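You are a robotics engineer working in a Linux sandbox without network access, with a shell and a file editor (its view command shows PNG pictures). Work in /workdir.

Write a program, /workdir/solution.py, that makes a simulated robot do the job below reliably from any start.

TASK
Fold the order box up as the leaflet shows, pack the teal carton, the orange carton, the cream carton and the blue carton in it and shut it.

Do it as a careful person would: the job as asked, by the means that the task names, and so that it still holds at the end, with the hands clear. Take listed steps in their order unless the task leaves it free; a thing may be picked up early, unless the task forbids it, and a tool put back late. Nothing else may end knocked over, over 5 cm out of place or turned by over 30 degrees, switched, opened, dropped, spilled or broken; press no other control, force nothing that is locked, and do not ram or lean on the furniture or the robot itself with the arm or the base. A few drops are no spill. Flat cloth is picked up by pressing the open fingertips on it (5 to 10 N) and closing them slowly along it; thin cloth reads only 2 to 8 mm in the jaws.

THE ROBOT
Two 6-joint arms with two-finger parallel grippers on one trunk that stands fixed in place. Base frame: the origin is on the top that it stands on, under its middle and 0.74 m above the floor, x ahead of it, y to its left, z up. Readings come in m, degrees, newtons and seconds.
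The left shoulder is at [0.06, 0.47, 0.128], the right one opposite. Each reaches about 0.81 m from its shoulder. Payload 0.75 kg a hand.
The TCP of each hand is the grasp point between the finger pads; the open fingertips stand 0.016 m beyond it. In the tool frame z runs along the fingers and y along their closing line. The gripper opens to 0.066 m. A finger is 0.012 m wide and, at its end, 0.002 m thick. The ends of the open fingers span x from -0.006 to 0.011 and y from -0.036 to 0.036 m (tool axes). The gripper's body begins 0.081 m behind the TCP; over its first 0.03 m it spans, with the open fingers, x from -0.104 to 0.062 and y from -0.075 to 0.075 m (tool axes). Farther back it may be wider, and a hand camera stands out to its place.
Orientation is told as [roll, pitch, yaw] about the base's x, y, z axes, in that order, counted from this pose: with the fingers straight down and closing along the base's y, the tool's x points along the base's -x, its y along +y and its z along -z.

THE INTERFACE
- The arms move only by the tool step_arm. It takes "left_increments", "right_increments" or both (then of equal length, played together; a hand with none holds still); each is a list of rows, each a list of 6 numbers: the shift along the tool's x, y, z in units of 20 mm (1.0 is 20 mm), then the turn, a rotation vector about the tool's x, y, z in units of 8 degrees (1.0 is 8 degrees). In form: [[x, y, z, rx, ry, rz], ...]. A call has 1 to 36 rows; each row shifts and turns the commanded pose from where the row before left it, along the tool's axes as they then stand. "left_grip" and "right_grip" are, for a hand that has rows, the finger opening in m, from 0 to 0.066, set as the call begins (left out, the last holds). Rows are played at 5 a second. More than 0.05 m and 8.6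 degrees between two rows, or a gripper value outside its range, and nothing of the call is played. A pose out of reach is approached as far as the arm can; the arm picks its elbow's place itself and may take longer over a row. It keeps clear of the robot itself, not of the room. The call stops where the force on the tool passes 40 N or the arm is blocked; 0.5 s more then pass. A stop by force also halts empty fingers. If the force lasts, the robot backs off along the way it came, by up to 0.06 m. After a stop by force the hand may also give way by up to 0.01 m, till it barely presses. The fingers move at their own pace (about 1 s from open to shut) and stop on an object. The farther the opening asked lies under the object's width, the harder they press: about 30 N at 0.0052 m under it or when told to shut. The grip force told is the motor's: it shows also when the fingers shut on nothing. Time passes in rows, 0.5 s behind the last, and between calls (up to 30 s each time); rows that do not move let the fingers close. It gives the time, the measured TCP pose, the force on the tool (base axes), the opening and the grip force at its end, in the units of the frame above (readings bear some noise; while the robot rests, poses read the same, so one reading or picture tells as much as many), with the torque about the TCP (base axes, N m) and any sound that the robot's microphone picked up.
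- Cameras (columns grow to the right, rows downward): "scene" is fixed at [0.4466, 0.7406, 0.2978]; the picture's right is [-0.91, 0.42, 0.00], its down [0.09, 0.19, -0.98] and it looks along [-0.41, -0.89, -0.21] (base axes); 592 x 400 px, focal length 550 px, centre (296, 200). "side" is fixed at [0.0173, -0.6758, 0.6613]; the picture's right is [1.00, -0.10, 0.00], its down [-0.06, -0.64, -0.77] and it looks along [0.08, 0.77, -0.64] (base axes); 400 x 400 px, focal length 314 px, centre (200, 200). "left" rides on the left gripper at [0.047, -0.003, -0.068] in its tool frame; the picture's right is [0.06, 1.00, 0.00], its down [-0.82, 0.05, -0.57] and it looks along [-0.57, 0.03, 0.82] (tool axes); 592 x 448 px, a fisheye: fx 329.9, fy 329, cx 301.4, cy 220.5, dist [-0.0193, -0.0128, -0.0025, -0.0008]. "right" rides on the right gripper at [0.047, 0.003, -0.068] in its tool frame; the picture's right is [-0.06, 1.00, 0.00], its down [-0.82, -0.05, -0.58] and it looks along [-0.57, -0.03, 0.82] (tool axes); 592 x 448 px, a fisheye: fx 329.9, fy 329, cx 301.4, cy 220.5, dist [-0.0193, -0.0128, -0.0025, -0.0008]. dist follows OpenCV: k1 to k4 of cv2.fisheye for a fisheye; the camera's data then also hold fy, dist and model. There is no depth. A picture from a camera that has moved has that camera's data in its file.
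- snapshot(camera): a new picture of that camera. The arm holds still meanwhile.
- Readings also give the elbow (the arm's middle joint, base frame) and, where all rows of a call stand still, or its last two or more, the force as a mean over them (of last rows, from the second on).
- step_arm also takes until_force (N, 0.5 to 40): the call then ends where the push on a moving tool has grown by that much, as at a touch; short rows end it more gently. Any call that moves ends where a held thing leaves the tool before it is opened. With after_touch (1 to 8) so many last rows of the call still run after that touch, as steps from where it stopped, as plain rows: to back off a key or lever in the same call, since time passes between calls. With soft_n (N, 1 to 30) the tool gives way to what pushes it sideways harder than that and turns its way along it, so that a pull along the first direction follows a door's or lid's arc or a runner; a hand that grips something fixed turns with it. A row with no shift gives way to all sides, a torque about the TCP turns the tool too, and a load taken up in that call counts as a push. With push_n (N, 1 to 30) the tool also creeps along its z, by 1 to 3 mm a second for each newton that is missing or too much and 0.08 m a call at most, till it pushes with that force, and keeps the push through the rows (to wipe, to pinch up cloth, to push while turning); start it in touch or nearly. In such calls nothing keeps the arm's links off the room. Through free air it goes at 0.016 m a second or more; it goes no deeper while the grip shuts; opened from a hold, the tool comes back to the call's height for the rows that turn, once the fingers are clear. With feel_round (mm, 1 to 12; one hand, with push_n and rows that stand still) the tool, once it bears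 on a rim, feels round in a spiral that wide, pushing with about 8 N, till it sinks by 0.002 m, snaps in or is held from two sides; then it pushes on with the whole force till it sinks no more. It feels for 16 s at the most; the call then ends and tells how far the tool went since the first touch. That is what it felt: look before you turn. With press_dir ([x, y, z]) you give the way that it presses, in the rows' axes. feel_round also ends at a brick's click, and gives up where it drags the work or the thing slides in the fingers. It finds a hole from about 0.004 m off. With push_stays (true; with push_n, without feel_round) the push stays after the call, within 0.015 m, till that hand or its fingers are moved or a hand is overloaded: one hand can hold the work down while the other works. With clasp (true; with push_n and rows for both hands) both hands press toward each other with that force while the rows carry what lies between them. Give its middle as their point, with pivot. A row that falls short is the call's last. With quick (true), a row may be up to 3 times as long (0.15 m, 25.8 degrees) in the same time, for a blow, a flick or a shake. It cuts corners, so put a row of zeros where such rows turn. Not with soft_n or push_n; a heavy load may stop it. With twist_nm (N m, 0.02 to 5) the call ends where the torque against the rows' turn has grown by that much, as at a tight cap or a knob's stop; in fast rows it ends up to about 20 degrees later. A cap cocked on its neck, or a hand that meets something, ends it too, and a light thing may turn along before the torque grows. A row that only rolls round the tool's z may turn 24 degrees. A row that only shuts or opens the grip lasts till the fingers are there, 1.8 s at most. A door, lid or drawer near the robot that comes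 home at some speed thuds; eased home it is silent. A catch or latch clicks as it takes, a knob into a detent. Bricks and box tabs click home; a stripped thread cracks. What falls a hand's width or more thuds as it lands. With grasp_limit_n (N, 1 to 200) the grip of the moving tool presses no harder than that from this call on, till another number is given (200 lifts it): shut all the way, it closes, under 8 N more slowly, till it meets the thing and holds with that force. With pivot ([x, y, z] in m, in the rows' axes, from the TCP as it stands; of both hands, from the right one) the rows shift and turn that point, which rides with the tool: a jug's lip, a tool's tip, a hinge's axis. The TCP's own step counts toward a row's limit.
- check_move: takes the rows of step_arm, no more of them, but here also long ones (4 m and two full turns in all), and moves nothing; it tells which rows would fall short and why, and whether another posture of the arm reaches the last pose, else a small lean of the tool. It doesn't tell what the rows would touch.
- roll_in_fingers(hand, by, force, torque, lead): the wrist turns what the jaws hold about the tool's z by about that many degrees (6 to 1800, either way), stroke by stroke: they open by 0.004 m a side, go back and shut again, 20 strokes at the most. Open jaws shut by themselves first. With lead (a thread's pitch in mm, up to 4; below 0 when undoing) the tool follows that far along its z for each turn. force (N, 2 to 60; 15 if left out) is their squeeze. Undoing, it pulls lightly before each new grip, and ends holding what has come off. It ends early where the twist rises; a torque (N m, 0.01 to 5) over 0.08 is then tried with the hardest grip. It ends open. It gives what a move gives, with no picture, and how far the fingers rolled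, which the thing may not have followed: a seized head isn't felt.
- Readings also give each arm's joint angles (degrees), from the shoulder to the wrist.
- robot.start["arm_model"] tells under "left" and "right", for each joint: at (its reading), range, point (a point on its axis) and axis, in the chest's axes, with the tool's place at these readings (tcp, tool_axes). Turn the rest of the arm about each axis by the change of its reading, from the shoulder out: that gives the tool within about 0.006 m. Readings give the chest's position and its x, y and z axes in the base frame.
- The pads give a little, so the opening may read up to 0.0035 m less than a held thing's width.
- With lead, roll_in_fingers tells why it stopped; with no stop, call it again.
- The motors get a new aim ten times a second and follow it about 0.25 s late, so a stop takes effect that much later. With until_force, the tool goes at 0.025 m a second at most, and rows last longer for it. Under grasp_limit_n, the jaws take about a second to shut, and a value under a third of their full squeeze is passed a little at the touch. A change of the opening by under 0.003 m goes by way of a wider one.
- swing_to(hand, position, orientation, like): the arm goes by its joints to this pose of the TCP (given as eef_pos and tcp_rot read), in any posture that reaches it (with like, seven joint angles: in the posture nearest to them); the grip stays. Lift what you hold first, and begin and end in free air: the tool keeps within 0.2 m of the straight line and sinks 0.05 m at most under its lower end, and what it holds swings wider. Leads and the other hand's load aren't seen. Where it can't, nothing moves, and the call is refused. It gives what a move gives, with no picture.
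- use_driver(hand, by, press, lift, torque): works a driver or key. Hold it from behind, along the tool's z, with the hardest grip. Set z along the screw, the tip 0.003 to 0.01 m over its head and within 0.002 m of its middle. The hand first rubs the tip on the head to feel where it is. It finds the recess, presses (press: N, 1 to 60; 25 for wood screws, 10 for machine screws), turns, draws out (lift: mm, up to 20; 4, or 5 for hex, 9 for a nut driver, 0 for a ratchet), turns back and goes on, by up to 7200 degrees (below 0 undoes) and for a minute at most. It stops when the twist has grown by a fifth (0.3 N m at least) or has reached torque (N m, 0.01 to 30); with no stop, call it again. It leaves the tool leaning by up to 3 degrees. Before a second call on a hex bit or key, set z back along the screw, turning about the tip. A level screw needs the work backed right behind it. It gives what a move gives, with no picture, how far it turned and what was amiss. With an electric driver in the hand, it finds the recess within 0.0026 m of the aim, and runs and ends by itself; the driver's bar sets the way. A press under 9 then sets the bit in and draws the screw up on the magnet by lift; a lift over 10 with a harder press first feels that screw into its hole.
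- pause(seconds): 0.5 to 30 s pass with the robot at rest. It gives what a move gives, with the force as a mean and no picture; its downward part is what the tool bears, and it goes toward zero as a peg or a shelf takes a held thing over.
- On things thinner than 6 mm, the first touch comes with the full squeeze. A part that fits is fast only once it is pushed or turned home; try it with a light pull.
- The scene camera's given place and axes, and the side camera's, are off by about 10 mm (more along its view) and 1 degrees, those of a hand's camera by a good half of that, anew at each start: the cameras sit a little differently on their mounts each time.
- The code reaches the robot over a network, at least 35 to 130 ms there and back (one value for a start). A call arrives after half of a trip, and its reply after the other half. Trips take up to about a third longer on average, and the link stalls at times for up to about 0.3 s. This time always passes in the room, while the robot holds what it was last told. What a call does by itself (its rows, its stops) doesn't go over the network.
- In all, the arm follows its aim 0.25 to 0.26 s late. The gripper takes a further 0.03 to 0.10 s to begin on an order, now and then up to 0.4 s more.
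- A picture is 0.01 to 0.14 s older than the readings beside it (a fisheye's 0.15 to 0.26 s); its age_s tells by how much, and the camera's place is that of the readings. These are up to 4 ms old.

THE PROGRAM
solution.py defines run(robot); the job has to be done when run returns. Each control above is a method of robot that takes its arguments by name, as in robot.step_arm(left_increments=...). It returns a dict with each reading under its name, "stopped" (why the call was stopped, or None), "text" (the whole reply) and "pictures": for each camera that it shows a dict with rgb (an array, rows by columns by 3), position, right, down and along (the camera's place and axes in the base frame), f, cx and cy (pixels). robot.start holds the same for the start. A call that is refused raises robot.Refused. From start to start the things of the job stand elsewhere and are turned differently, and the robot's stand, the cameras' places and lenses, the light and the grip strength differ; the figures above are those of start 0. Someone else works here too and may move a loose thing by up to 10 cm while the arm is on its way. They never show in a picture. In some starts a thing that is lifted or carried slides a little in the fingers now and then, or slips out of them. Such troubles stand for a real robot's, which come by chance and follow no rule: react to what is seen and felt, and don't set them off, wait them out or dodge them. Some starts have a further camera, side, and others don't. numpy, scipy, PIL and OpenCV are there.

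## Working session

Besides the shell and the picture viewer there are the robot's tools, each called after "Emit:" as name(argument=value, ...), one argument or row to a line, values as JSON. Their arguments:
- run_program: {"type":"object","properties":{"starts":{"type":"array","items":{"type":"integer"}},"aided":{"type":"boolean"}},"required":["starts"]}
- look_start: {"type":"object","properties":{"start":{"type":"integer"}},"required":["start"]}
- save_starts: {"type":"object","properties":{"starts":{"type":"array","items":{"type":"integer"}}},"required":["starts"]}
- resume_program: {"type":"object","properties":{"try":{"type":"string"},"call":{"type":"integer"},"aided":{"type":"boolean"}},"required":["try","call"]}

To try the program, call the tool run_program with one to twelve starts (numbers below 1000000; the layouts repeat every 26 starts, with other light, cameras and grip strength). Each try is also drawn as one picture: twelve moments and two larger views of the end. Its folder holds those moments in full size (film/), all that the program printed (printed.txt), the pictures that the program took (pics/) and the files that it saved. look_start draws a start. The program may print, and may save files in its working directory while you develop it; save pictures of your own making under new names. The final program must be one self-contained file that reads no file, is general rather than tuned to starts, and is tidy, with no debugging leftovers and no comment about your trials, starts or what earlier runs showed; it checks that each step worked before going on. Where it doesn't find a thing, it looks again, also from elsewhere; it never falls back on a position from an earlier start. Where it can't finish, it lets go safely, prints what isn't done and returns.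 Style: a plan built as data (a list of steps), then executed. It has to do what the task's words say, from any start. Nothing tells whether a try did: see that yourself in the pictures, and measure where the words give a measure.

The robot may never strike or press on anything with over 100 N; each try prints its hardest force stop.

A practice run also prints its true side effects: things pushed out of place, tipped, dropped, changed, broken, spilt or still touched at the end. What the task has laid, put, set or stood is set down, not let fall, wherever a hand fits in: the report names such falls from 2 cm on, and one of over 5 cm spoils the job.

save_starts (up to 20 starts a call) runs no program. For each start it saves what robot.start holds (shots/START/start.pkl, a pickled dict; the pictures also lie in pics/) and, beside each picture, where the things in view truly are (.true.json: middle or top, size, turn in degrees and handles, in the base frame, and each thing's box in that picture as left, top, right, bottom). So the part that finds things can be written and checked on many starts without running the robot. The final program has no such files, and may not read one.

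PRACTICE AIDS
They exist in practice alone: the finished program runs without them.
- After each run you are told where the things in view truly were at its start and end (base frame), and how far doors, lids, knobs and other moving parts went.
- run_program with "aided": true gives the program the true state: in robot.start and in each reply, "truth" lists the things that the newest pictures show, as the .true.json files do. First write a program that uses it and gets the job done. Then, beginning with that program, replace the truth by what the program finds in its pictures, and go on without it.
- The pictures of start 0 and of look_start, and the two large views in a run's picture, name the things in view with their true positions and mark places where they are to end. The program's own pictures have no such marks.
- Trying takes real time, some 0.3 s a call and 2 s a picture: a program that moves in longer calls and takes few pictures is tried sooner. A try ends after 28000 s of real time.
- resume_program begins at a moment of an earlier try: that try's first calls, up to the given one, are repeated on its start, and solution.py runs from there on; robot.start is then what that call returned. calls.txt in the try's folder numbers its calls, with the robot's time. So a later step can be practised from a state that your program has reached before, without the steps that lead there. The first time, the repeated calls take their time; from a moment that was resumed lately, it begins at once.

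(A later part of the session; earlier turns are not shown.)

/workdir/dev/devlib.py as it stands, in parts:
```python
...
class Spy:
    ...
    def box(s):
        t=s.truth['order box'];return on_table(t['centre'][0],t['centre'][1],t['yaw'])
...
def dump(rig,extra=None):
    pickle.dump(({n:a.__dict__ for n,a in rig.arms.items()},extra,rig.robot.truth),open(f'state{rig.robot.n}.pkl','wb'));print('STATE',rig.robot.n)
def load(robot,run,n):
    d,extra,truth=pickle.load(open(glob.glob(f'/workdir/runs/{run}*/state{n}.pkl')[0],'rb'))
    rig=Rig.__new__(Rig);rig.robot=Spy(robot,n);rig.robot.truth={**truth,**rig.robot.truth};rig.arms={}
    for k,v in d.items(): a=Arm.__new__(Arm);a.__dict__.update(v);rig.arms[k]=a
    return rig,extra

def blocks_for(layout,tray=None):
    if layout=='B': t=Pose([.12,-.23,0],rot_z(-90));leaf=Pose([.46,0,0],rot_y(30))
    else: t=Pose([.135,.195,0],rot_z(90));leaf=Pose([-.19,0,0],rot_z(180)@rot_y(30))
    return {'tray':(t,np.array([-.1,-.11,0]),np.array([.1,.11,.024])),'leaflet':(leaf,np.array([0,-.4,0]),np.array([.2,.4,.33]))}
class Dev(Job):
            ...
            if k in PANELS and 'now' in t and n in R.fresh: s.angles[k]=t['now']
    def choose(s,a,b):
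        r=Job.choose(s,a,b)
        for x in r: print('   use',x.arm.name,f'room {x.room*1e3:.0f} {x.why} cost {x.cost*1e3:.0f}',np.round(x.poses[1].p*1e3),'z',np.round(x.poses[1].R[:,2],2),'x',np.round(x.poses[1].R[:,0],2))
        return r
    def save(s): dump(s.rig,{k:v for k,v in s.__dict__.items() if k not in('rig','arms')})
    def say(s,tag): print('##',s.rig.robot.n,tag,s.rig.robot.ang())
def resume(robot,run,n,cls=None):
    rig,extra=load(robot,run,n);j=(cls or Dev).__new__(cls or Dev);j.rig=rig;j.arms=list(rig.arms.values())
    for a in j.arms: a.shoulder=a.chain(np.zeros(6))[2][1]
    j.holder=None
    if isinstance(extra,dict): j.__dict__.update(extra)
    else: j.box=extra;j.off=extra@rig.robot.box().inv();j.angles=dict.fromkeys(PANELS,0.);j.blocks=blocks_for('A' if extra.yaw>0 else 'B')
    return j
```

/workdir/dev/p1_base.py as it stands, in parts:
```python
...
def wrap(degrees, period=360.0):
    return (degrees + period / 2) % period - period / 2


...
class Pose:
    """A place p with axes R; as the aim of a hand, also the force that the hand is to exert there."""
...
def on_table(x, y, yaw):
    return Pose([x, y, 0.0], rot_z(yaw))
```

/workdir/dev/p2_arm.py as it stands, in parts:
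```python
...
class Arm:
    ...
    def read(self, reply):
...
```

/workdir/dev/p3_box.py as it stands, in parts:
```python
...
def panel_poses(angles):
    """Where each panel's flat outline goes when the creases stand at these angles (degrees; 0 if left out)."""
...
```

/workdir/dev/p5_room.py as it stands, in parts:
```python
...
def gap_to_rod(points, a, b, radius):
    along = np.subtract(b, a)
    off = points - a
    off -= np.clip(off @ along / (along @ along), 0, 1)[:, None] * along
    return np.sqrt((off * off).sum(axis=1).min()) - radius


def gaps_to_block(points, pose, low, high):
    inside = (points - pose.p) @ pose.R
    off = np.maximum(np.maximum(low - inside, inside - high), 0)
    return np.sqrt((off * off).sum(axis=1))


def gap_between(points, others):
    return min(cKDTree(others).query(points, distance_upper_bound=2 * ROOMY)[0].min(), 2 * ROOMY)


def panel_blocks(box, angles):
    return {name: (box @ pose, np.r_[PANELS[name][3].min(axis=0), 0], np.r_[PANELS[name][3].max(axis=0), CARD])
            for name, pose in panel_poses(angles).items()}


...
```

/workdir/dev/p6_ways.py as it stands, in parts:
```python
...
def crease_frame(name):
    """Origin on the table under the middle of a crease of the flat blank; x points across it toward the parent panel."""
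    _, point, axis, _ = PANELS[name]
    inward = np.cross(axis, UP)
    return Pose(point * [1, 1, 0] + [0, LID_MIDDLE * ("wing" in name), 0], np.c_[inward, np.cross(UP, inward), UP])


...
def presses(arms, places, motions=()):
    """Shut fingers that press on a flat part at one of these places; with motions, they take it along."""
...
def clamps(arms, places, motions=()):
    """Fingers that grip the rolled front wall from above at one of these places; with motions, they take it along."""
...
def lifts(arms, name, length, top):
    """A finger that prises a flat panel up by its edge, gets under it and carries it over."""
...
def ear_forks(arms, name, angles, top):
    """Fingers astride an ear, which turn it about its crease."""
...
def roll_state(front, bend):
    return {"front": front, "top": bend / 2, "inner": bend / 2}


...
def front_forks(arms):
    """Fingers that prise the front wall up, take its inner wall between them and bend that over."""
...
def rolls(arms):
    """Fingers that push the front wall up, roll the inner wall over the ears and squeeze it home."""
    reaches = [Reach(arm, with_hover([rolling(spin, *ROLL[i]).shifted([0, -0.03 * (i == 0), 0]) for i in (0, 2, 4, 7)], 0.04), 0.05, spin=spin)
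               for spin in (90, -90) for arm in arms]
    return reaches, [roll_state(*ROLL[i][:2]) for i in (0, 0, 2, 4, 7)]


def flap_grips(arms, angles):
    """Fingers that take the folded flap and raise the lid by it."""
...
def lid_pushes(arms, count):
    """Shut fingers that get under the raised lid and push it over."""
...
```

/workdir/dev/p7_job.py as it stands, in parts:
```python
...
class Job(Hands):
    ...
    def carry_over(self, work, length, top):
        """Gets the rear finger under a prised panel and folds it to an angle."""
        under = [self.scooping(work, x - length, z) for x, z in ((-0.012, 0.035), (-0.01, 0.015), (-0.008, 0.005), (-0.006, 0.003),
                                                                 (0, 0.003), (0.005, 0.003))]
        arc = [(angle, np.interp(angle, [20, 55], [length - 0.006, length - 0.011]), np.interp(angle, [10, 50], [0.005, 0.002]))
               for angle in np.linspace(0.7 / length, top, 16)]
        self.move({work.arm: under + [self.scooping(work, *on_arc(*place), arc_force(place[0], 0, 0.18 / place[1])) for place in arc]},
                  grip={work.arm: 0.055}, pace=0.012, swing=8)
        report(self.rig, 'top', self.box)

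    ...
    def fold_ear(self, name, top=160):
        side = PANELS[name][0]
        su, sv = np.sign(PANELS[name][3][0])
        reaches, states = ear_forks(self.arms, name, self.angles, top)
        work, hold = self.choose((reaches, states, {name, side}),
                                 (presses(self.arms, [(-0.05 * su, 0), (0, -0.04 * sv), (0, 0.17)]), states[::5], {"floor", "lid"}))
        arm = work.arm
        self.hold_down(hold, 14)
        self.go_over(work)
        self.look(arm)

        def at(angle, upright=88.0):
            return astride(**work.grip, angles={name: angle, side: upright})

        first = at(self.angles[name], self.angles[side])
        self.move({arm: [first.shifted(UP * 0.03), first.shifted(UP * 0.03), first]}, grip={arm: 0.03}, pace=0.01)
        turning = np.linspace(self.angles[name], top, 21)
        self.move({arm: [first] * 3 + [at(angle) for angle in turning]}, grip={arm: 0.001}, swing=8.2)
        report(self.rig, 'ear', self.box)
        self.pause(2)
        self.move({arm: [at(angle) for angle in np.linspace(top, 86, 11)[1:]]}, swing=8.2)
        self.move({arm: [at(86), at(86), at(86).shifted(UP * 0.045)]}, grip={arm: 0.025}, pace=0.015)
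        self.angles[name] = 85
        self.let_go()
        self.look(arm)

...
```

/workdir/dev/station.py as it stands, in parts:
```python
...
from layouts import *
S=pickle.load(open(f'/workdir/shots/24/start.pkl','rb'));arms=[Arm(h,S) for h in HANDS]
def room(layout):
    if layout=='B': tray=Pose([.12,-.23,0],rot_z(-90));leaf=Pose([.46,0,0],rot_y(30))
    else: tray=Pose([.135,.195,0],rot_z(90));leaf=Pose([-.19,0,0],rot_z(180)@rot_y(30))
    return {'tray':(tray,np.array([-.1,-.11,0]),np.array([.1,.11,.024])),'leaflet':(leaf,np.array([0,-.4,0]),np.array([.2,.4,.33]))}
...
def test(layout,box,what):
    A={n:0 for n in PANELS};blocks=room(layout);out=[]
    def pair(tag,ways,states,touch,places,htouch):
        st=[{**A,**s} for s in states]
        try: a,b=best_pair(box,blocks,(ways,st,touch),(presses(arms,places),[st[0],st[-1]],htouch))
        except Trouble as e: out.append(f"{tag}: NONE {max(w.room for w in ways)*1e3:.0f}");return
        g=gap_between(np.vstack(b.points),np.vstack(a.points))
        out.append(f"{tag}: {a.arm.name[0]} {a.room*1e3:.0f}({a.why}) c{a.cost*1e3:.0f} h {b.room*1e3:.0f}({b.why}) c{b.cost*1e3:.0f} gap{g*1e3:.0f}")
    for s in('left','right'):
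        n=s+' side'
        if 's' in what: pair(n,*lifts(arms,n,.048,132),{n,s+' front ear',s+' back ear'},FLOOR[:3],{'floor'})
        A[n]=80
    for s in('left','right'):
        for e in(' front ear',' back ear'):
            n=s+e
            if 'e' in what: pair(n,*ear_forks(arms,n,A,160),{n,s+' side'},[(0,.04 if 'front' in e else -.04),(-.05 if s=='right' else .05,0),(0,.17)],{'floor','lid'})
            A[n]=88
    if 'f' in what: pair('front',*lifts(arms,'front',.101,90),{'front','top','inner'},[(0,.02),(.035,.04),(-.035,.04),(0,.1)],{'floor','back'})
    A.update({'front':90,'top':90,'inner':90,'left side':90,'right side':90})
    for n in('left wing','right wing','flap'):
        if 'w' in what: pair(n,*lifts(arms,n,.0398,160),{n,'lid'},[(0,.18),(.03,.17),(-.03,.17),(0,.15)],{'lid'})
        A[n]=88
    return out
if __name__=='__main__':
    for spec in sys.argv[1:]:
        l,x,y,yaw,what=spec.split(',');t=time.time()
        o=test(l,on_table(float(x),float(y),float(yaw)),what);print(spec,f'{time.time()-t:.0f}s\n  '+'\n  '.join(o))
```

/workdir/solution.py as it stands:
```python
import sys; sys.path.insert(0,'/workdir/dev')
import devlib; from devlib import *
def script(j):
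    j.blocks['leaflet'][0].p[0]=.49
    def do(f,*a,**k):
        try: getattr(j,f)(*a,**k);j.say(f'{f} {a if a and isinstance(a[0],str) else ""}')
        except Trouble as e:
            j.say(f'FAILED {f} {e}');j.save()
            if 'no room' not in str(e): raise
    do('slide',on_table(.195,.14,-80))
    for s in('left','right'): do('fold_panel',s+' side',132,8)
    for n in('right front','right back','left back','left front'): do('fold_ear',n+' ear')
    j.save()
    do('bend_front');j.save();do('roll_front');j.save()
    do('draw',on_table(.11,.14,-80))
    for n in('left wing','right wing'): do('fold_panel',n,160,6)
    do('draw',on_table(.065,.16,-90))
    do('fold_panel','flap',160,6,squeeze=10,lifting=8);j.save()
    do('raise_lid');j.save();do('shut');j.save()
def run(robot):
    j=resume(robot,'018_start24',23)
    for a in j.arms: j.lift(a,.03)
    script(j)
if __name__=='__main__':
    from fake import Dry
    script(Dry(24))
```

```bash
cd /workdir; python3 - <<'E'
s=open('/workdir/dev/devlib.py').read()
a=s.index('    def choose(');b=s.index('    def save(')
s=s[:a]+'''    def choose(s,a,b):
        def d(x): p=x.poses[min(1,len(x.poses)-1)];return f'{x.arm.name[0]} {x.room*1e3:.0f} {x.why} c{x.cost*1e3:.0f} {np.round(p.p*1e3).astype(int)} z{np.round(p.R[:,2],1)} x{np.round(p.R[:,0],1)}'
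        try: r=Job.choose(s,a,b)
        except Trouble:
            for side in (a,b):
                for arm in s.arms:
                    c=[x for x in side[0] if x.room is not None and x.arm is arm]
                    if c: print('   best',d(max(c,key=lambda x:x.room)),sum(x.room>TIGHT for x in c))
            raise
        print('   use',' || '.join(map(d,r)),f'gap {gap_between(np.vstack(r[0].points),np.vstack(r[1].points))*1e3:.0f}')
        return r
'''+s[b:]
open('/workdir/dev/devlib.py','w').write(s)
E
sed -i 's/swing=8.2)/swing=7.7)/; s/swing=8)/swing=7.7)/; s/np.linspace(self.angles\[name\], top, 21)/np.linspace(self.angles[name], top, 23)/; s/np.linspace(top, 86, 11)/np.linspace(top, 86, 12)/' dev/p7_job.py
python3 solution.py 2>&1 | tail -42
```

```text
   use r 20 robot c3 [ 50 -30   3] z[-0.2  0.1 -1. ] x[ 0.8 -0.5 -0.3] || l 25 joints c0 [  0 170   3] z[ 0.  0. -1.] x[-0.5 -0.9  0. ] gap 33
## 9 slide  t=16 cpu=3
   use l 12 joints c2 [-117    0    5] z[ 0.1  0.  -1. ] x[-0. -1. -0.] || r 24 joints c5 [13  0  3] z[-0.5  0.  -0.9] x[-0.9 -0.   0.5] gap 19
## 28 fold_panel ('left side', 132, 8) t=58 cpu=3
   use r 13 joints c0 [117   0   5] z[-0.1  0.  -1. ] x[ 0. -1. -0.] || l 10 joints c5 [-13   0   3] z[ 0.4  0.2 -0.9] x[0.8 0.4 0.5] gap 15
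## 48 fold_panel ('right side', 132, 8) t=102 cpu=7
   use r 25 joints c4 [  99 -104   34] z[-0.1 -0.3 -1. ] x[-0.   1.  -0.3] || l 25 joints c4 [  0 170   3] z[ 0.  0. -1.] x[-1.  0.  0.] gap 40
## 56 fold_ear ('right front ear',) t=125 cpu=8
   use l 24 joints c0 [ 99 104  34] z[-0.1  0.  -1. ] x[0. 1. 0.] || r 12 joints c6 [-50   0   3] z[-0.3  0.6 -0.7] x[ 0.9  0.5 -0. ] gap 18
## 64 fold_ear ('right back ear',) t=147 cpu=8
   use l 25 joints c4 [-99 104  34] z[ 0.1  0.3 -1. ] x[ 0.  -1.  -0.3] || r 18 joints c3 [50  0  3] z[ 0.   0.5 -0.9] x[-1.  0. -0.] gap 14
## 73 fold_ear ('left back ear',) t=172 cpu=10
   use l 25 joints c0 [ -99 -104   34] z[ 0.1  0.  -1. ] x[0. 1. 0.] || r 12 joints c10 [  0 170   3] z[-0.6  0.3 -0.7] x[ 0.6 -0.4 -0.7] gap 19
## 83 fold_ear ('left front ear',) t=198 cpu=11
   best l -20 robot c0 [   0 -145    5] z[ 0.   0.1 -1. ] x[-1. -0. -0.] 0
   best r -6 joints c0 [   0 -145    5] z[ 0.   0.1 -1. ] x[ 1. -0. -0.] 0
## 83 FAILED bend_front there is no room for both hands t=198 cpu=11
   best l -9 joints c0 [   0 -182   57] z[ 0.   0.3 -0.9] x[ 1. -0. -0.] 0
   best r -6 joints c0 [   0 -182   57] z[ 0.   0.3 -0.9] x[ 1. -0. -0.] 0
## 83 FAILED roll_front there is no room for both hands t=198 cpu=11
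   use l 25 joints c1 [  0 -68  19] z[ 0.3  0.  -1. ] x[-1.   0.  -0.3] || r 25 joints c0 [544 -20 200] z[ 0.  0. -1.] x[-0.2 -1.   0. ] gap 40
## 88 draw  t=206 cpu=11
   use l 24 joints c0 [-105  190    5] z[ 0.1  0.  -1. ] x[-0. -1. -0.] || r 17 joints c8 [ 18 190   3] z[-0.7  0.  -0.7] x[ 0.  1. -0.] gap 25
## 107 fold_panel ('left wing', 160, 6) t=245 cpu=12
   best l 11 joints c7 [105 190   5] z[-0.1  0.  -1. ] x[ 0.  1. -0.] 4
   best r -6 joints c0 [105 190   5] z[-0.1  0.  -1. ] x[ 0. -1. -0.] 0
   best r 18 joints c6 [ 12 190   3] z[-0.6  0.3 -0.7] x[ 0.6 -0.4 -0.7] 52
## 107 FAILED fold_panel there is no room for both hands t=245 cpu=12
   use l 25 joints c1 [  0 -68  19] z[ 0.3  0.  -1. ] x[-1.   0.  -0.3] || r 25 joints c0 [559  64 200] z[ 0.  0. -1.] x[-0.2 -1.   0. ] gap 40
## 113 draw  t=255 cpu=13
   use l 20 joints c0 [  0 265   5] z[ 0.  -0.1 -1. ] x[ 1.  0. -0.] || r 16 joints c12 [ 25 163   3] z[-0.6  0.3 -0.7] x[ 0.5  0.9 -0. ] gap 14
## 137 fold_panel ('flap', 160, 6) t=301 cpu=16
   use l 25 joints c5 [  0 254  21] z[ 0.3 -0.1 -1. ] x[-1.  -0.  -0.3] || r 17 joints c3 [40  0  3] z[-0.3  0.  -1. ] x[ 1.  -0.  -0.3] gap 29
## 145 raise_lid  t=323 cpu=17
   best l 25 joints c5 [  0 263  54] z[ 0.6 -0.7 -0.5] x[-0.3  0.4 -0.9] 13
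   best r -6 joints c7 [  0 263  54] z[-0.5 -0.6 -0.6] x[ 0.4  0.5 -0.8] 0
   best r 3 joints c3 [ 40 -68  19] z[-0.5  0.  -0.9] x[-0.9 -0.   0.5] 0
## 145 FAILED shut there is no room for both hands t=323 cpu=17
```

```bash
cd /workdir; cat > dev/search.py <<'E'
import sys; sys.path.insert(0,'/workdir/dev')
from devlib import *
S=pickle.load(open('/workdir/shots/24/start.pkl','rb'));arms=[Arm(h,S) for h in HANDS];one=arms[:1]
def ik(arm,P,R):
    # P (n,k,3) R (n,k,3,3) -> margin (n)
    sg=arm.axes[0,2];w=P+R@(-TIP-[0,0,HAND_LENGTH])-arm.shoulder;out=np.hypot(w[...,0],w[...,1])
    bend=np.arccos(np.clip(((w*w).sum(-1)-UPPER_ARM**2-FOREARM**2)/(2*UPPER_ARM*FOREARM),-1,1))
    lift=np.arctan2(out,w[...,2])-np.arctan2(FOREARM*np.sin(bend),UPPER_ARM+FOREARM*np.cos(bend));h=np.arctan2(w[...,1],w[...,0]);t=lift+bend
    c,s,C,Sn=np.cos(h),np.sin(h),np.cos(t),np.sin(t);z=0*c
    A=np.stack([np.stack([c*C,s*C,-Sn],-1),np.stack([-s,c,z],-1),np.stack([c*Sn,s*Sn,C],-1)],-2);M=A@R
    q0=np.stack([sg*h,lift-CRANK,bend+CRANK,sg*np.arctan2(M[...,1,2],M[...,0,2]),np.arccos(np.clip(M[...,2,2],-1,1)),sg*np.arctan2(M[...,2,1],-M[...,2,0])],-1)
    best=np.full(len(P),-1e9);res=best.copy()
    for f in(0,1):
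        q=np.unwrap(wrap(q0*[1,1,1,1,1-2*f,1]+np.pi*f*np.array([0,0,0,1,0,1]),2*np.pi),axis=1)
        m=np.degrees(np.min([(q-arm.limits[:,0]).min((1,2)),(arm.limits[:,1]-q).min((1,2)),np.abs(q[...,4]).min(1)-.1,(q[...,2].min(1)-CRANK)/2-.1],0))
        res=np.maximum(res,m)
    return res/1000
def hand(tip,w):
    f=FINGER+[0,w/2,0];return tip@np.vstack([f,f*[1,-1,1],BODY])
from scipy.spatial import ConvexHull
_k=np.unique(np.r_[[ConvexHull(b).vertices.tolist() for b in [hand(Pose([0,0,0]),.05)]][0],np.arange(0,FINGERS+len(BODY),9)])
class Side:
    def __init__(s,reaches,states,touched,A):
        st=[panel_blocks(Pose([0,0,0]),{**A,**x}) for x in states];s.r=[];s.room=[];s.pts=[]
        for r in reaches:
            H=[hand(p,r.width) for p in r.poses];g=[min(h[FINGERS:,2].min() for h in H)]
            for i in range(max(len(st),len(H))):
                for n,b in st[min(i,len(st)-1)].items():
                    o=gaps_to_block(H[min(i,len(H)-1)],*b);g.append(2*o[FINGERS:].min())
                    if n not in touched: g.append(4*o[:FINGERS].min())
            if min(g)>TIGHT: s.r.append(r);s.room.append(min(g));s.pts.append(np.array(H))
        s.room=np.array(s.room);s.cost=np.array([r.cost for r in s.r]);s.P=np.array([[p.p for p in r.poses] for r in s.r]);s.R=np.array([[p.R for p in r.poses] for r in s.r])
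        s.few=np.array([p[:,_k].reshape(-1,3) for p in s.pts],np.float32)
    def rate(s,box,blocks,keep=None):
        P=s.P@box.R.T+box.p;R=box.R@s.R;m=np.array([np.minimum(ik(a,P,R),s.room) for a in arms])
        use=(m>TIGHT).any(0) if keep is None else ((m>TIGHT)&keep).any(0)
        if use.any():
            X=s.few[use]@box.R.T.astype(np.float32)+box.p.astype(np.float32);g=[]
            for a,b,r in RODS[:2]+RODS[4:]:
                al=np.subtract(b,a).astype(np.float32);o=X-np.float32(a);o-=np.clip(o@al/(al@al),0,1)[...,None]*al;g.append(np.sqrt((o*o).sum(-1).min(1))-r)
            for p,lo,hi in blocks.values():
                i=(X-p.p)@p.R;o=np.maximum(np.maximum(lo-i,i-hi),0);g.append(2*np.sqrt((o*o).sum(-1).min(1)))
            m[:,use]=np.minimum(m[:,use],np.min(g,0))
        m[:,~use]=np.minimum(m[:,~use],0);return np.minimum(m,ROOMY)
class Act:
    def __init__(s,A,first,second,onTable=()):
        s.a,s.b=Side(*first,A),Side(*second,A);s.G=np.zeros((len(s.a.r),len(s.b.r)))
        for i,p in enumerate(s.a.pts):
            t=cKDTree(p.reshape(-1,3))
            s.G[i]=t.query(np.array([q[:,::2].reshape(-1,3) for q in s.b.pts]),distance_upper_bound=.027)[0].min(1).clip(0,.03)-.007
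        pts=[]
        for st in first[1]:
            for n,T in panel_poses({**A,**st}).items():
                o=PANELS[n][3];o=np.vstack([np.linspace(a,b,6) for a,b in zip(o,np.roll(o,-1,0))]);pts.append(T@np.c_[o,o[:,0]*0+.0015])
        s.pts=np.unique(np.vstack(pts).round(4),axis=0);s.sup=np.array([[u,v,0] for u,v in list(onTable)+[(-.09,-.06),(.09,-.06),(-.09,.06),(.09,.06)]])
    def rate(s,box,blocks,edge):
        X=box@s.pts
        if ((box@s.sup)[:,0]*edge[0]).max()>edge[1]: return -1,'edge'
        g=min(gap_to_rod(X[X[:,2]>.015],*RODS[0])-.004,gap_to_rod(X,*RODS[1]),*(gap_to_rod(X,*r) for r in RODS[2:4]),*(gaps_to_block(X,*b).min()+.005*(gaps_to_block(X,*b).min()>0) for b in blocks.values()))
        if g<.006: return -1,'box'
        a=s.a.rate(box,blocks)
        if a.max()<=TIGHT: return 0,'work'
        b=s.b.rate(box,blocks,np.array([(s.G[a[1-k]>TIGHT]>TIGHT).any(0) for k in(0,1)]));best=(0,'hold')
        for k in(0,1):
            r=np.minimum(np.minimum(a[k][:,None],b[1-k][None]),np.minimum(s.G,g));best=max(best,(r.max(),'lr'[k]))
        return best
def actions(names):
    A=dict.fromkeys(PANELS,0);out={}
    def add(n,f):
        if n in names or not names: out[n]=f()
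    def panel(n,top):
        parent=PANELS[n][0];L=WALL if parent=='floor' else FLAP_LENGTH;fr=crease_frame(n)
        places=[(fr@[x,y,0])[:2] for x,y in((.08,0),(.11,0),(.06,0),(.09,.025),(.09,-.025))];r,st=lifts(one,n,L,top)
        return Act(A,(r,st,{n,parent}|{c for c in PANELS if PANELS[c][0]==n}),(presses(one,places),st[::5],{parent,'back'}),[(fr@[0,0,0])[:2]])
    for s in('left','right'): add(s[0]+'s',lambda:panel(s+' side',132));A[s+' side']=80
    def ear(n):
        su,sv=np.sign(PANELS[n][3][0]);r,st=ear_forks(one,n,A,160)
        return Act(A,(r,st,{n,PANELS[n][0]}),(presses(one,[(-.05*su,0),(0,-.04*sv),(0,.17)]),st[::5],{'floor','lid'}))
    for n in('right front','right back','left back','left front'): add(n[0]+n.split()[1][0]+'e',lambda:ear(n+' ear'));A[n+' ear']=86
    r,st=front_forks(one);add('bend',lambda:Act(A,(r,st,{'front','top','inner'}),(presses(one,[(0,.03),(.03,.03),(-.03,.03),(.05,.02),(-.05,.02)]),st[::6],{'floor'})))
    r,st=rolls(one);add('roll',lambda:Act(A,(r,st,{'front','top','inner','floor'}),(presses(one,[(0,.04),(.035,.04),(-.035,.04),(0,.1)]),st[::2],{'floor','back'})))
    A.update({**roll_state(90,180),'left side':90,'right side':90})
    for k,n in(('lw','left wing'),('rw','right wing'),('flap','flap')): add(k,lambda:panel(n,160));A[n]=88
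    r,st=flap_grips(one,A);add('lid',lambda:Act(A,(r,st,{'flap','lid'}),(presses(one,[(0,0),(.04,0),(-.04,0)]),st[::3],{'floor'})))
    r,st=lid_pushes(one,5);add('shut',lambda:Act(A,(r,st,{'lid','flap'}),(clamps(one,(0,.04,-.04,.07,-.07)),st[2::4],EVERYTHING-{'lid','flap'})))
    return out
if __name__=='__main__':
    lay=sys.argv[1];blocks=blocks_for(lay);edge=(1,.30) if lay=='A' else (-1,.07);t=time.time()
    fn=f'/workdir/tmp/search{lay}.pkl';res=pickle.load(open(fn,'rb')) if os.path.exists(fn) else {}
    xs=np.arange(-.06,.36,.02);ys=np.arange(-.06,.26,.02)*(1 if lay=='B' else -1);yaws=np.arange(-180,180,15)
    for n,act in actions(sys.argv[2:]).items():
        M=np.array([[[act.rate(on_table(x,y,w),blocks,edge)[0] for y in ys] for x in xs] for w in yaws]);res[n]=M
        print(lay,n,len(act.a.r),len(act.b.r),'ok',(M>.01).sum(),'yaws',[(int(w),int((m>.01).sum())) for w,m in zip(yaws,M) if (m>.01).any()],f'{time.time()-t:.0f}s',flush=True)
        res['grid']=(xs,ys,yaws);pickle.dump(res,open(fn,'wb'))
E
export OMP_NUM_THREADS=1 OPENBLAS_NUM_THREADS=1; python3 dev/search.py B > tmp/sB.txt 2>&1 & python3 dev/search.py A > tmp/sA.txt 2>&1; wait; cat tmp/sB.txt tmp/sA.txt
```

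```text
B ls 20 613 ok 375 yaws [(-180, 3), (-165, 6), (-150, 9), (-135, 7), (-120, 15), (-105, 32), (-90, 56), (-75, 41), (-60, 42), (-45, 25), (-30, 12), (-15, 11), (0, 9), (30, 1), (45, 5), (60, 9), (75, 19), (90, 22), (105, 23), (120, 9), (135, 9), (150, 6), (165, 4)] 53s
B rs 20 552 ok 307 yaws [(-60, 13), (-45, 20), (-30, 11), (-15, 8), (0, 5), (15, 1), (30, 2), (45, 17), (60, 25), (75, 48), (90, 62), (105, 49), (120, 35), (135, 11)] 58s
B rfe 8 353 ok 575 yaws [(-180, 14), (-165, 10), (-150, 9), (-135, 6), (-120, 15), (-105, 19), (-90, 11), (-60, 22), (-45, 24), (-30, 11), (-15, 17), (0, 10), (15, 3), (45, 17), (60, 26), (75, 48), (90, 85), (105, 81), (120, 61), (135, 40), (150, 21), (165, 25)] 65s
B rbe 8 344 ok 444 yaws [(-180, 20), (-165, 4), (-150, 9), (-135, 6), (-120, 15), (-105, 20), (-90, 38), (-75, 21), (-60, 31), (-45, 28), (-30, 16), (-15, 19), (0, 28), (15, 18), (30, 11), (45, 3), (60, 8), (75, 52), (90, 22), (105, 7), (120, 1), (135, 17), (150, 24), (165, 26)] 70s
B lbe 8 333 ok 476 yaws [(-180, 18), (-165, 10), (-150, 9), (-135, 8), (-120, 21), (-105, 30), (-90, 23), (-75, 6), (-60, 17), (-45, 22), (-30, 15), (-15, 8), (0, 1), (15, 18), (30, 11), (45, 7), (60, 13), (75, 28), (90, 43), (105, 45), (120, 44), (135, 35), (150, 19), (165, 25)] 75s
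B lfe 8 318 ok 641 yaws [(-180, 20), (-165, 10), (-150, 9), (-135, 1), (-120, 16), (-105, 25), (-90, 40), (-75, 17), (-60, 5), (-15, 1), (15, 19), (30, 11), (45, 18), (60, 32), (75, 71), (90, 87), (105, 92), (120, 70), (135, 51), (150, 25), (165, 21)] 83s
B bend 6 417 ok 191 yaws [(-180, 16), (-165, 4), (-135, 8), (-120, 21), (-105, 3), (0, 4), (15, 6), (30, 4), (45, 8), (60, 8), (90, 5), (105, 13), (120, 21), (135, 27), (150, 21), (165, 22)] 87s
B roll 2 271 ok 641 yaws [(-180, 33), (-165, 11), (-150, 5), (-135, 26), (-120, 29), (-105, 31), (-90, 15), (-30, 12), (-15, 33), (0, 43), (15, 44), (30, 24), (45, 18), (60, 15), (75, 18), (90, 41), (105, 60), (120, 54), (135, 47), (150, 36), (165, 46)] 94s
B lw 20 672 ok 401 yaws [(-180, 13), (-165, 17), (-150, 22), (-135, 27), (-120, 30), (-105, 35), (-90, 57), (-75, 20), (-60, 16), (-45, 6), (60, 3), (75, 7), (90, 10), (105, 22), (120, 38), (135, 33), (150, 29), (165, 16)] 102s
B rw 20 636 ok 294 yaws [(-180, 2), (-165, 5), (-150, 25), (-135, 32), (-120, 33), (-105, 13), (-90, 12), (-75, 3), (30, 19), (45, 20), (60, 27), (75, 12), (90, 4), (105, 36), (120, 31), (135, 15), (150, 1), (165, 4)] 110s
B flap 20 567 ok 393 yaws [(-180, 43), (-165, 18), (-150, 8), (-135, 32), (-120, 7), (-60, 4), (-45, 9), (-30, 23), (-15, 38), (0, 52), (15, 36), (30, 33), (45, 40), (60, 13), (135, 1), (150, 12), (165, 24)] 117s
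B lid 28 224 ok 1346 yaws [(-180, 29), (-165, 45), (-150, 54), (-135, 57), (-120, 48), (-105, 59), (-90, 76), (-75, 67), (-60, 60), (-45, 54), (-30, 61), (-15, 79), (0, 94), (15, 80), (30, 66), (45, 63), (60, 83), (75, 90), (90, 100), (105, 49), (120, 13), (135, 11), (150, 6), (165, 2)] 135s
B shut 30 6 ok 1220 yaws [(-180, 77), (-165, 77), (-150, 65), (-135, 38), (-120, 19), (-105, 1), (-75, 7), (-60, 62), (-45, 92), (-30, 105), (-15, 92), (0, 83), (15, 84), (30, 47), (45, 44), (60, 34), (75, 66), (90, 85), (105, 38), (120, 2), (135, 2), (150, 39), (165, 61)] 152s
A ls 20 613 ok 167 yaws [(-150, 3), (-135, 19), (-120, 18), (-105, 8), (-90, 6), (-75, 1), (-60, 2), (45, 3), (60, 14), (75, 20), (90, 43), (105, 25), (120, 5)] 50s
A rs 20 552 ok 178 yaws [(-135, 16), (-120, 31), (-105, 28), (-90, 35), (-75, 15), (-60, 16), (30, 1), (45, 10), (60, 10), (75, 8), (90, 6), (105, 2)] 54s
A rfe 8 353 ok 261 yaws [(-120, 9), (-105, 15), (-90, 44), (-75, 38), (-60, 23), (30, 1), (45, 15), (60, 31), (75, 33), (90, 33), (105, 14), (120, 5)] 57s
A rbe 8 344 ok 255 yaws [(-150, 3), (-135, 16), (-120, 31), (-105, 34), (-90, 34), (-75, 40), (-60, 31), (30, 1), (45, 8), (60, 21), (75, 17), (90, 18), (105, 1)] 60s
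A lbe 8 333 ok 267 yaws [(-150, 3), (-135, 29), (-120, 49), (-105, 38), (-90, 39), (-75, 34), (-60, 22), (75, 8), (90, 21), (105, 20), (120, 4)] 64s
A lfe 8 318 ok 257 yaws [(-150, 3), (-135, 21), (-120, 30), (-105, 23), (-90, 33), (-75, 23), (-60, 19), (45, 4), (60, 19), (75, 28), (90, 32), (105, 15), (120, 7)] 68s
A bend 6 417 ok 84 yaws [(-75, 4), (-60, 26), (30, 1), (45, 12), (60, 15), (75, 14), (90, 8), (120, 4)] 71s
A roll 2 271 ok 269 yaws [(-180, 3), (-165, 1), (-150, 1), (-90, 11), (-75, 43), (-60, 47), (-45, 18), (0, 2), (15, 2), (30, 5), (45, 16), (60, 28), (75, 34), (90, 37), (105, 13), (120, 4), (135, 3), (165, 1)] 74s
A lw 20 672 ok 100 yaws [(-180, 3), (-135, 1), (-120, 2), (-75, 16), (-60, 32), (-45, 21), (-30, 5), (45, 5), (60, 3), (75, 1), (90, 1), (105, 5), (120, 2), (135, 1), (165, 2)] 78s
A rw 20 636 ok 102 yaws [(-135, 2), (-120, 4), (-105, 13), (-90, 35), (-75, 15), (-60, 15), (-45, 12), (-30, 2), (-15, 2), (30, 1), (45, 1)] 82s
A flap 20 567 ok 64 yaws [(-180, 10), (-165, 4), (-150, 6), (-135, 3), (-60, 8), (-45, 18), (-30, 4), (0, 2), (120, 3), (135, 4), (150, 2)] 85s
A lid 28 224 ok 664 yaws [(-180, 16), (-165, 6), (-150, 24), (-135, 42), (-120, 66), (-105, 77), (-90, 103), (-75, 74), (-60, 67), (-45, 38), (-30, 21), (-15, 8), (75, 15), (90, 35), (105, 28), (120, 24), (135, 4), (150, 6), (165, 10)] 94s
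A shut 30 6 ok 390 yaws [(-180, 11), (-165, 20), (-150, 42), (-135, 50), (-120, 56), (-105, 38), (-90, 15), (-75, 18), (-60, 25), (-45, 19), (-30, 20), (-15, 17), (0, 19), (15, 1), (75, 2), (90, 20), (105, 3), (120, 10), (135, 4)] 100s
```

```bash
cd /workdir; cat > dev/cover.py <<'E'
import pickle,sys,numpy as np
lay=sys.argv[1];R=pickle.load(open(f'/workdir/tmp/search{lay}.pkl','rb'));xs,ys,ws=R['grid']
lo,hi=(-150,-30) if lay=='B' else (30,150)
for g in sys.argv[2:]:
    M=np.min([R[n] for n in g.split('+')],0);o=[]
    for i,w in enumerate(ws):
        ok=M[i]>.007
        if ok.any() and (lo<=w<=hi or g[-1]!='e' and '+' in g or g in('shut',)):
            a,b=np.nonzero(ok);j=np.argmax(M[i][ok]-.02*np.hypot(xs[a]-xs[a].mean(),ys[b]-ys[b].mean()))
            o.append(f"{w}:n{ok.sum()}({xs[a[j]]:.2f},{ys[b[j]]:.2f})m{M[i][ok][j]*1e3:.0f}")
    print(g,' '.join(o))
E
for l in B A; do echo $l; python3 dev/cover.py $l ls+rs rfe+rbe+lbe+lfe ls+rs+rfe+rbe+lbe+lfe bend bend+roll rfe+rbe+lbe+lfe+bend+roll lw rw flap lw+rw lw+rw+flap rw+flap lw+flap; done
```

```text
B
ls+rs -180:n4(0.22,0.18)m9 -165:n2(0.20,0.18)m8 -60:n14(0.14,0.10)m16 -45:n21(0.18,0.14)m14 -30:n12(0.20,0.16)m17 -15:n4(0.24,0.12)m15 45:n6(0.24,0.06)m12 60:n13(0.24,0.08)m13 75:n23(0.24,0.08)m19 90:n33(0.24,0.10)m19 105:n32(0.22,0.10)m19 120:n14(0.18,0.12)m12 135:n13(0.18,0.14)m12 150:n7(0.20,0.18)m9 165:n5(0.22,0.18)m9
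rfe+rbe+lbe+lfe -150:n12(0.20,0.18)m17 -135:n3(0.18,0.16)m12 -120:n14(0.12,0.16)m17 -105:n11(0.08,0.18)m16 -90:n3(0.16,0.00)m13 -60:n2(0.16,0.10)m12
ls+rs+rfe+rbe+lbe+lfe -60:n2(0.16,0.10)m12
bend -135:n10(0.14,0.14)m19 -120:n24(0.10,0.16)m19 -105:n7(0.06,0.16)m12
bend+roll -180:n19(0.28,0.18)m20 -165:n6(0.26,0.14)m11 -135:n10(0.14,0.14)m19 -120:n24(0.10,0.16)m19 -105:n7(0.06,0.16)m12 0:n7(0.26,0.06)m17 15:n8(0.30,0.02)m17 30:n6(0.24,0.06)m15 45:n10(0.20,0.06)m19 60:n10(0.18,0.04)m20 75:n1(0.16,0.16)m7 90:n9(0.18,0.12)m15 105:n18(0.16,0.16)m15 120:n36(0.20,0.14)m20 135:n32(0.18,0.18)m20 150:n22(0.22,0.20)m20 165:n25(0.30,0.20)m19
rfe+rbe+lbe+lfe+bend+roll -180:n11(0.30,0.20)m17 -165:n6(0.26,0.14)m11 -135:n3(0.18,0.16)m12 -120:n14(0.12,0.16)m17 -105:n2(0.08,0.16)m10 15:n3(0.26,0.08)m11 30:n3(0.26,0.08)m9 135:n8(0.22,0.22)m11 150:n15(0.22,0.20)m16 165:n21(0.26,0.20)m18
lw -150:n23(0.12,0.20)m20 -135:n29(0.10,0.20)m20 -120:n33(0.10,0.18)m18 -105:n37(0.08,0.18)m18 -90:n60(0.12,0.16)m20 -75:n26(0.14,0.06)m20 -60:n21(0.12,0.08)m18 -45:n11(0.18,0.02)m13 -30:n2(0.22,-0.04)m9
rw -150:n29(0.20,0.20)m17 -135:n35(0.12,0.18)m17 -120:n37(0.10,0.16)m17 -105:n18(0.04,0.16)m17 -90:n13(0.14,0.04)m17 -75:n3(0.14,0.02)m14
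flap -150:n14(0.06,0.22)m15 -135:n37(0.10,0.18)m19 -120:n11(0.08,0.14)m16 -60:n4(0.12,0.08)m17 -45:n11(0.14,0.06)m20 -30:n27(0.18,0.06)m19
lw+rw -150:n6(0.16,0.20)m17 -135:n23(0.12,0.18)m17 -120:n30(0.10,0.18)m17 -105:n18(0.04,0.16)m17 -90:n13(0.14,0.04)m17 -75:n3(0.14,0.02)m14 30:n1(0.22,0.02)m8 45:n3(0.18,0.06)m9 60:n5(0.34,-0.04)m11 75:n2(0.34,0.10)m8 90:n4(0.34,0.14)m8 105:n24(0.32,0.14)m17 120:n37(0.28,0.18)m17 135:n20(0.30,0.22)m17 150:n1(0.32,0.24)m11
lw+rw+flap -135:n20(0.10,0.18)m17 -120:n11(0.06,0.16)m13 30:n1(0.22,0.02)m8 45:n3(0.18,0.06)m9 60:n1(0.34,0.00)m8 135:n2(0.32,0.14)m10 150:n1(0.32,0.24)m11
rw+flap -180:n5(0.28,0.24)m13 -165:n8(0.26,0.24)m12 -135:n24(0.10,0.18)m17 -120:n11(0.06,0.16)m13 30:n20(0.30,-0.02)m17 45:n20(0.30,0.02)m17 60:n7(0.34,0.02)m14 135:n2(0.32,0.14)m10 150:n1(0.32,0.24)m14 165:n6(0.32,0.18)m13
lw+flap -180:n12(0.22,0.24)m17 -165:n1(0.20,0.24)m8 -150:n12(0.08,0.20)m11 -135:n26(0.10,0.18)m19 -120:n11(0.08,0.14)m16 -60:n4(0.12,0.08)m17 -45:n6(0.16,0.06)m11 -30:n2(0.22,-0.04)m8 30:n9(0.20,0.04)m9 45:n6(0.16,0.08)m9 60:n1(0.34,0.00)m8 135:n2(0.32,0.16)m12 150:n15(0.28,0.24)m16 165:n16(0.24,0.22)m16
A
ls+rs -150:n2(0.18,-0.12)m9 -135:n23(0.14,-0.14)m12 -120:n21(0.16,-0.14)m12 -105:n11(0.20,-0.10)m17 -90:n8(0.20,-0.12)m18 -75:n4(0.20,-0.14)m11 -60:n3(0.20,-0.14)m12 45:n3(0.18,-0.18)m11 60:n14(0.14,-0.14)m14 75:n11(0.18,-0.10)m18 90:n9(0.20,-0.12)m18 105:n4(0.20,-0.14)m14
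rfe+rbe+lbe+lfe 75:n6(0.16,-0.20)m13 90:n9(0.22,-0.08)m12 105:n1(0.20,-0.14)m11
ls+rs+rfe+rbe+lbe+lfe 90:n1(0.20,-0.10)m8 105:n1(0.20,-0.14)m11
bend 30:n3(0.18,-0.22)m16 45:n15(0.16,-0.18)m20 60:n24(0.16,-0.18)m19 75:n21(0.18,-0.14)m19 90:n16(0.18,-0.12)m16 105:n2(0.16,-0.04)m8 120:n6(0.20,-0.06)m17
bend+roll -75:n7(0.12,-0.14)m13 -60:n29(0.14,-0.14)m15 -45:n2(0.04,-0.18)m9 30:n3(0.18,-0.22)m16 45:n15(0.18,-0.18)m20 60:n24(0.18,-0.18)m19 75:n20(0.20,-0.14)m19 90:n16(0.18,-0.12)m16 105:n1(0.16,-0.16)m7 120:n6(0.20,-0.06)m14
rfe+rbe+lbe+lfe+bend+roll -75:n1(0.10,-0.16)m10 -60:n13(0.12,-0.16)m15 -45:n1(0.18,-0.16)m9 90:n1(0.20,-0.10)m8
lw 45:n8(0.16,-0.22)m18 60:n8(0.20,-0.18)m18 75:n11(0.20,-0.24)m11 90:n21(0.16,-0.20)m11 105:n18(0.16,-0.08)m13 120:n7(0.18,-0.06)m11 135:n5(0.18,-0.06)m10 150:n2(0.18,-0.04)m9
rw 30:n4(0.16,-0.24)m10 45:n2(0.18,-0.24)m11
flap 120:n7(0.20,-0.08)m13 135:n8(0.18,-0.06)m18 150:n3(0.18,-0.04)m18
lw+rw -135:n1(-0.02,-0.00)m11 -120:n3(-0.02,-0.02)m16 -90:n1(-0.06,-0.16)m8 -75:n6(0.00,-0.20)m8 -60:n13(0.04,-0.22)m14 -45:n6(0.10,-0.20)m17 45:n2(0.18,-0.24)m11
lw+rw+flap -60:n5(0.02,-0.18)m12 -45:n6(0.10,-0.18)m17
rw+flap -60:n8(0.00,-0.18)m13 -45:n12(0.06,-0.20)m17 -30:n4(0.10,-0.20)m9
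lw+flap -180:n13(0.18,-0.00)m12 -165:n1(0.16,-0.08)m8 -150:n1(0.12,-0.08)m8 -60:n6(0.06,-0.16)m13 -45:n9(0.10,-0.18)m17 120:n4(0.14,-0.10)m9 135:n5(0.18,-0.06)m10 150:n2(0.18,-0.04)m9
```

```bash
cd /workdir; python3 dev/cover.py B lid+shut; python3 - <<'E'
s=open('solution.py').read()
a=s.index("    do('slide'");b=s.index("def run")
s=s[:a]+'''    do('slide',on_table(.17,.13,-55))
    for s in('left','right'): do('fold_panel',s+' side',132,8)
    do('slide',on_table(.16,.17,-90));do('slide',on_table(.12,.17,-122));j.save()
    for n in('right front','right back','left back','left front'): do('fold_ear',n+' ear')
    j.save()
    do('bend_front');j.save();do('roll_front');j.save()
    do('draw',on_table(.10,.18,-135))
    for n in('left wing','right wing'): do('fold_panel',n,160,6)
    do('fold_panel','flap',160,6,squeeze=10,lifting=8);j.save()
    do('raise_lid');j.save()
    do('draw',on_table(.2,.1,-160));do('shut');j.save()
'''+s[b:]
open('solution.py','w').write(s)
E
python3 solution.py
```

```text
lid+shut -180:n13(0.34,0.04)m20 -165:n23(0.28,0.10)m17 -150:n23(0.22,0.10)m20 -135:n33(0.14,0.12)m20 -120:n29(0.16,0.10)m20 -105:n8(0.14,0.12)m9 -75:n13(0.14,0.08)m12 -60:n49(0.14,0.12)m20 -45:n60(0.14,0.12)m20 -30:n62(0.20,0.10)m20 -15:n70(0.24,0.04)m20 0:n87(0.26,0.06)m20 15:n73(0.28,0.04)m20 30:n53(0.32,0.04)m18 45:n62(0.20,0.08)m20 60:n36(0.14,0.16)m14 75:n63(0.34,0.10)m17 90:n91(0.34,0.08)m20 105:n38(0.04,0.18)m16 120:n6(0.06,0.22)m10 150:n3(0.30,0.12)m9 165:n2(0.32,0.12)m8
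   use r 20 robot c3 [ 50 -30   3] z[-0.2  0.1 -1. ] x[ 0.8 -0.5 -0.3] || l 25 joints c0 [  0 170   3] z[ 0.  0. -1.] x[ 0.9 -0.5  0. ] gap 34
## 9 slide  t=20 cpu=3
   use l 11 joints c0 [-117    0    5] z[ 0.1  0.  -1. ] x[-0.  1. -0.] || r 20 joints c5 [13  0  3] z[-0.5  0.  -0.9] x[-0.9 -0.   0.5] gap 19
## 28 fold_panel ('left side', 132, 8) t=63 cpu=4
   use r 12 joints c0 [117   0   5] z[-0.1  0.  -1. ] x[ 0. -1. -0.] || l 10 joints c5 [-13   0   3] z[ 0.5  0.  -0.9] x[0.9 0.  0.5] gap 19
## 48 fold_panel ('right side', 132, 8) t=106 cpu=6
   use r 20 joints c3 [ 50 -30   3] z[-0.2  0.1 -1. ] x[-0.5 -0.9 -0. ] || l 25 joints c0 [  0 170   3] z[ 0.  0. -1.] x[-0.9 -0.5  0. ] gap 28
## 56 slide  t=124 cpu=8
   use l 25 joints c0 [  0 -30   3] z[ 0.  0. -1.] x[-0. -1.  0.] || r 17 joints c5 [ 50 150   3] z[-0.5  0.  -0.9] x[-0. -1. -0.] gap 37
## 64 slide  t=143 cpu=12
   use l 20 robot c4 [  99 -104   34] z[-0.1  0.3 -1. ] x[-0.  -1.  -0.3] || r 19 joints c5 [  0 170   3] z[-0.3  0.  -1. ] x[-0. -1. -0.] gap 40
## 73 fold_ear ('right front ear',) t=166 cpu=12
   use l 22 robot c0 [ 99 104  34] z[-0.1  0.  -1. ] x[0. 1. 0.] || r 20 table c10 [  0 170   3] z[-0.3 -0.6 -0.7] x[ 0.9 -0.5 -0. ] gap 27
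## 81 fold_ear ('right back ear',) t=189 cpu=15
   use l 25 joints c4 [-99 104  34] z[ 0.1  0.3 -1. ] x[ 0.  -1.  -0.3] || r 20 table c10 [  0 170   3] z[-0.3 -0.6 -0.7] x[-0.9  0.5 -0. ] gap 18
## 90 fold_ear ('left back ear',) t=214 cpu=16
   use l 21 joints c0 [ -99 -104   34] z[ 0.1  0.  -1. ] x[0. 1. 0.] || r 19 joints c5 [  0 170   3] z[-0.3  0.  -1. ] x[-0. -1. -0.] gap 40
## 99 fold_ear ('left front ear',) t=238 cpu=16
   use l 25 joints c7 [   0 -145    5] z[ 0.   0.1 -1. ] x[-1. -0. -0.] || r 16 joints c10 [-30  30   3] z[-0.3 -0.6 -0.7] x[ 0.9 -0.5 -0. ] gap 20
## 120 bend_front  t=281 cpu=17
   use l 25 joints c0 [   0 -182   57] z[ 0.   0.3 -0.9] x[-1. -0. -0.] || r 25 joints c9 [  0 100   3] z[-0.4 -0.2 -0.9] x[ 0.8  0.4 -0.5] gap 40
## 135 roll_front  t=304 cpu=18
   use l 25 joints c0 [  0 -68  19] z[ 0.  0. -1.] x[-1.  0. -0.] || r 25 joints c0 [403 429 200] z[ 0.  0. -1.] x[ 0.5 -0.8  0. ] gap 40
## 140 draw  t=312 cpu=18
   use l 25 joints c0 [-105  190    5] z[ 0.1  0.  -1. ] x[-0. -1. -0.] || r 20 joints c8 [ 18 190   3] z[-0.7  0.  -0.7] x[-0. -1. -0.] gap 25
## 159 fold_panel ('left wing', 160, 6) t=351 cpu=20
   use r 17 joints c4 [105 190   5] z[-0.1  0.  -1. ] x[ 0. -1. -0.] || l 17 left wing c8 [-18 190   3] z[ 0.7  0.  -0.7] x[-0.  1. -0.] gap 25
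## 178 fold_panel ('right wing', 160, 6) t=391 cpu=25
   use r 20 joints c0 [  0 265   5] z[ 0.  -0.1 -1. ] x[ 1.  0. -0.] || l 19 joints c8 [  0 143   3] z[ 0.   0.7 -0.7] x[-1.  0. -0.] gap 25
## 200 fold_panel ('flap', 160, 6) t=434 cpu=28
   use r 20 joints c8 [  0 254  21] z[-0.5 -0.1 -0.9] x[ 0.9 -0.  -0.5] || l 24 joints c1 [0 0 3] z[ 0.2  0.1 -1. ] x[-0.5  0.9 -0. ] gap 28
## 208 raise_lid  t=455 cpu=29
   use l 25 joints c0 [  0 -68  19] z[ 0.  0. -1.] x[-1.  0. -0.] || r 25 joints c0 [290 530 200] z[ 0.  0. -1.] x[ 0.7 -0.7  0. ] gap 40
## 213 draw  t=466 cpu=29
   use r 19 joints c0 [  0 263  54] z[ 0.  -0.9 -0.5] x[-0.   0.5 -0.9] || l 20 robot c7 [ 70 -68  19] z[-0.7  0.  -0.7] x[ 0.7  0.  -0.7] gap 40
## 226 FAILED shut the left arm finds no free way t=493 cpu=31Traceback (most recent call last):
  File "/workdir/solution.py", line 27, in <module>
    script(Dry(24))
    ~~~~~~^^^^^^^^^
  File "/workdir/solution.py", line 20, in script
    do('draw',on_table(.2,.1,-160));do('shut');j.save()
                                    ~~^^^^^^^^
  File "/workdir/solution.py", line 6, in do
    try: getattr(j,f)(*a,**k);j.say(f'{f} {a if a and isinstance(a[0],str) else ""}')
         ~~~~~~~~~~~~^^^^^^^^
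  File "/workdir/dev/p7_job.py", line 327, in shut
    self.park(hold.arm)
    ~~~~~~~~~^^^^^^^^^^
  File "/workdir/dev/p7_job.py", line 79, in park
    self.travel(arm, tip, arm.postures([tip])[0][0])
    ~~~~~~~~~~~^^^^^^^^^^^^^^^^^^^^^^^^^^^^^^^^^^^^^
  File "/workdir/dev/p7_job.py", line 72, in travel
    raise Trouble(f"the {arm.name} arm finds no free way")
devlib.Trouble: the left arm finds no free way
```

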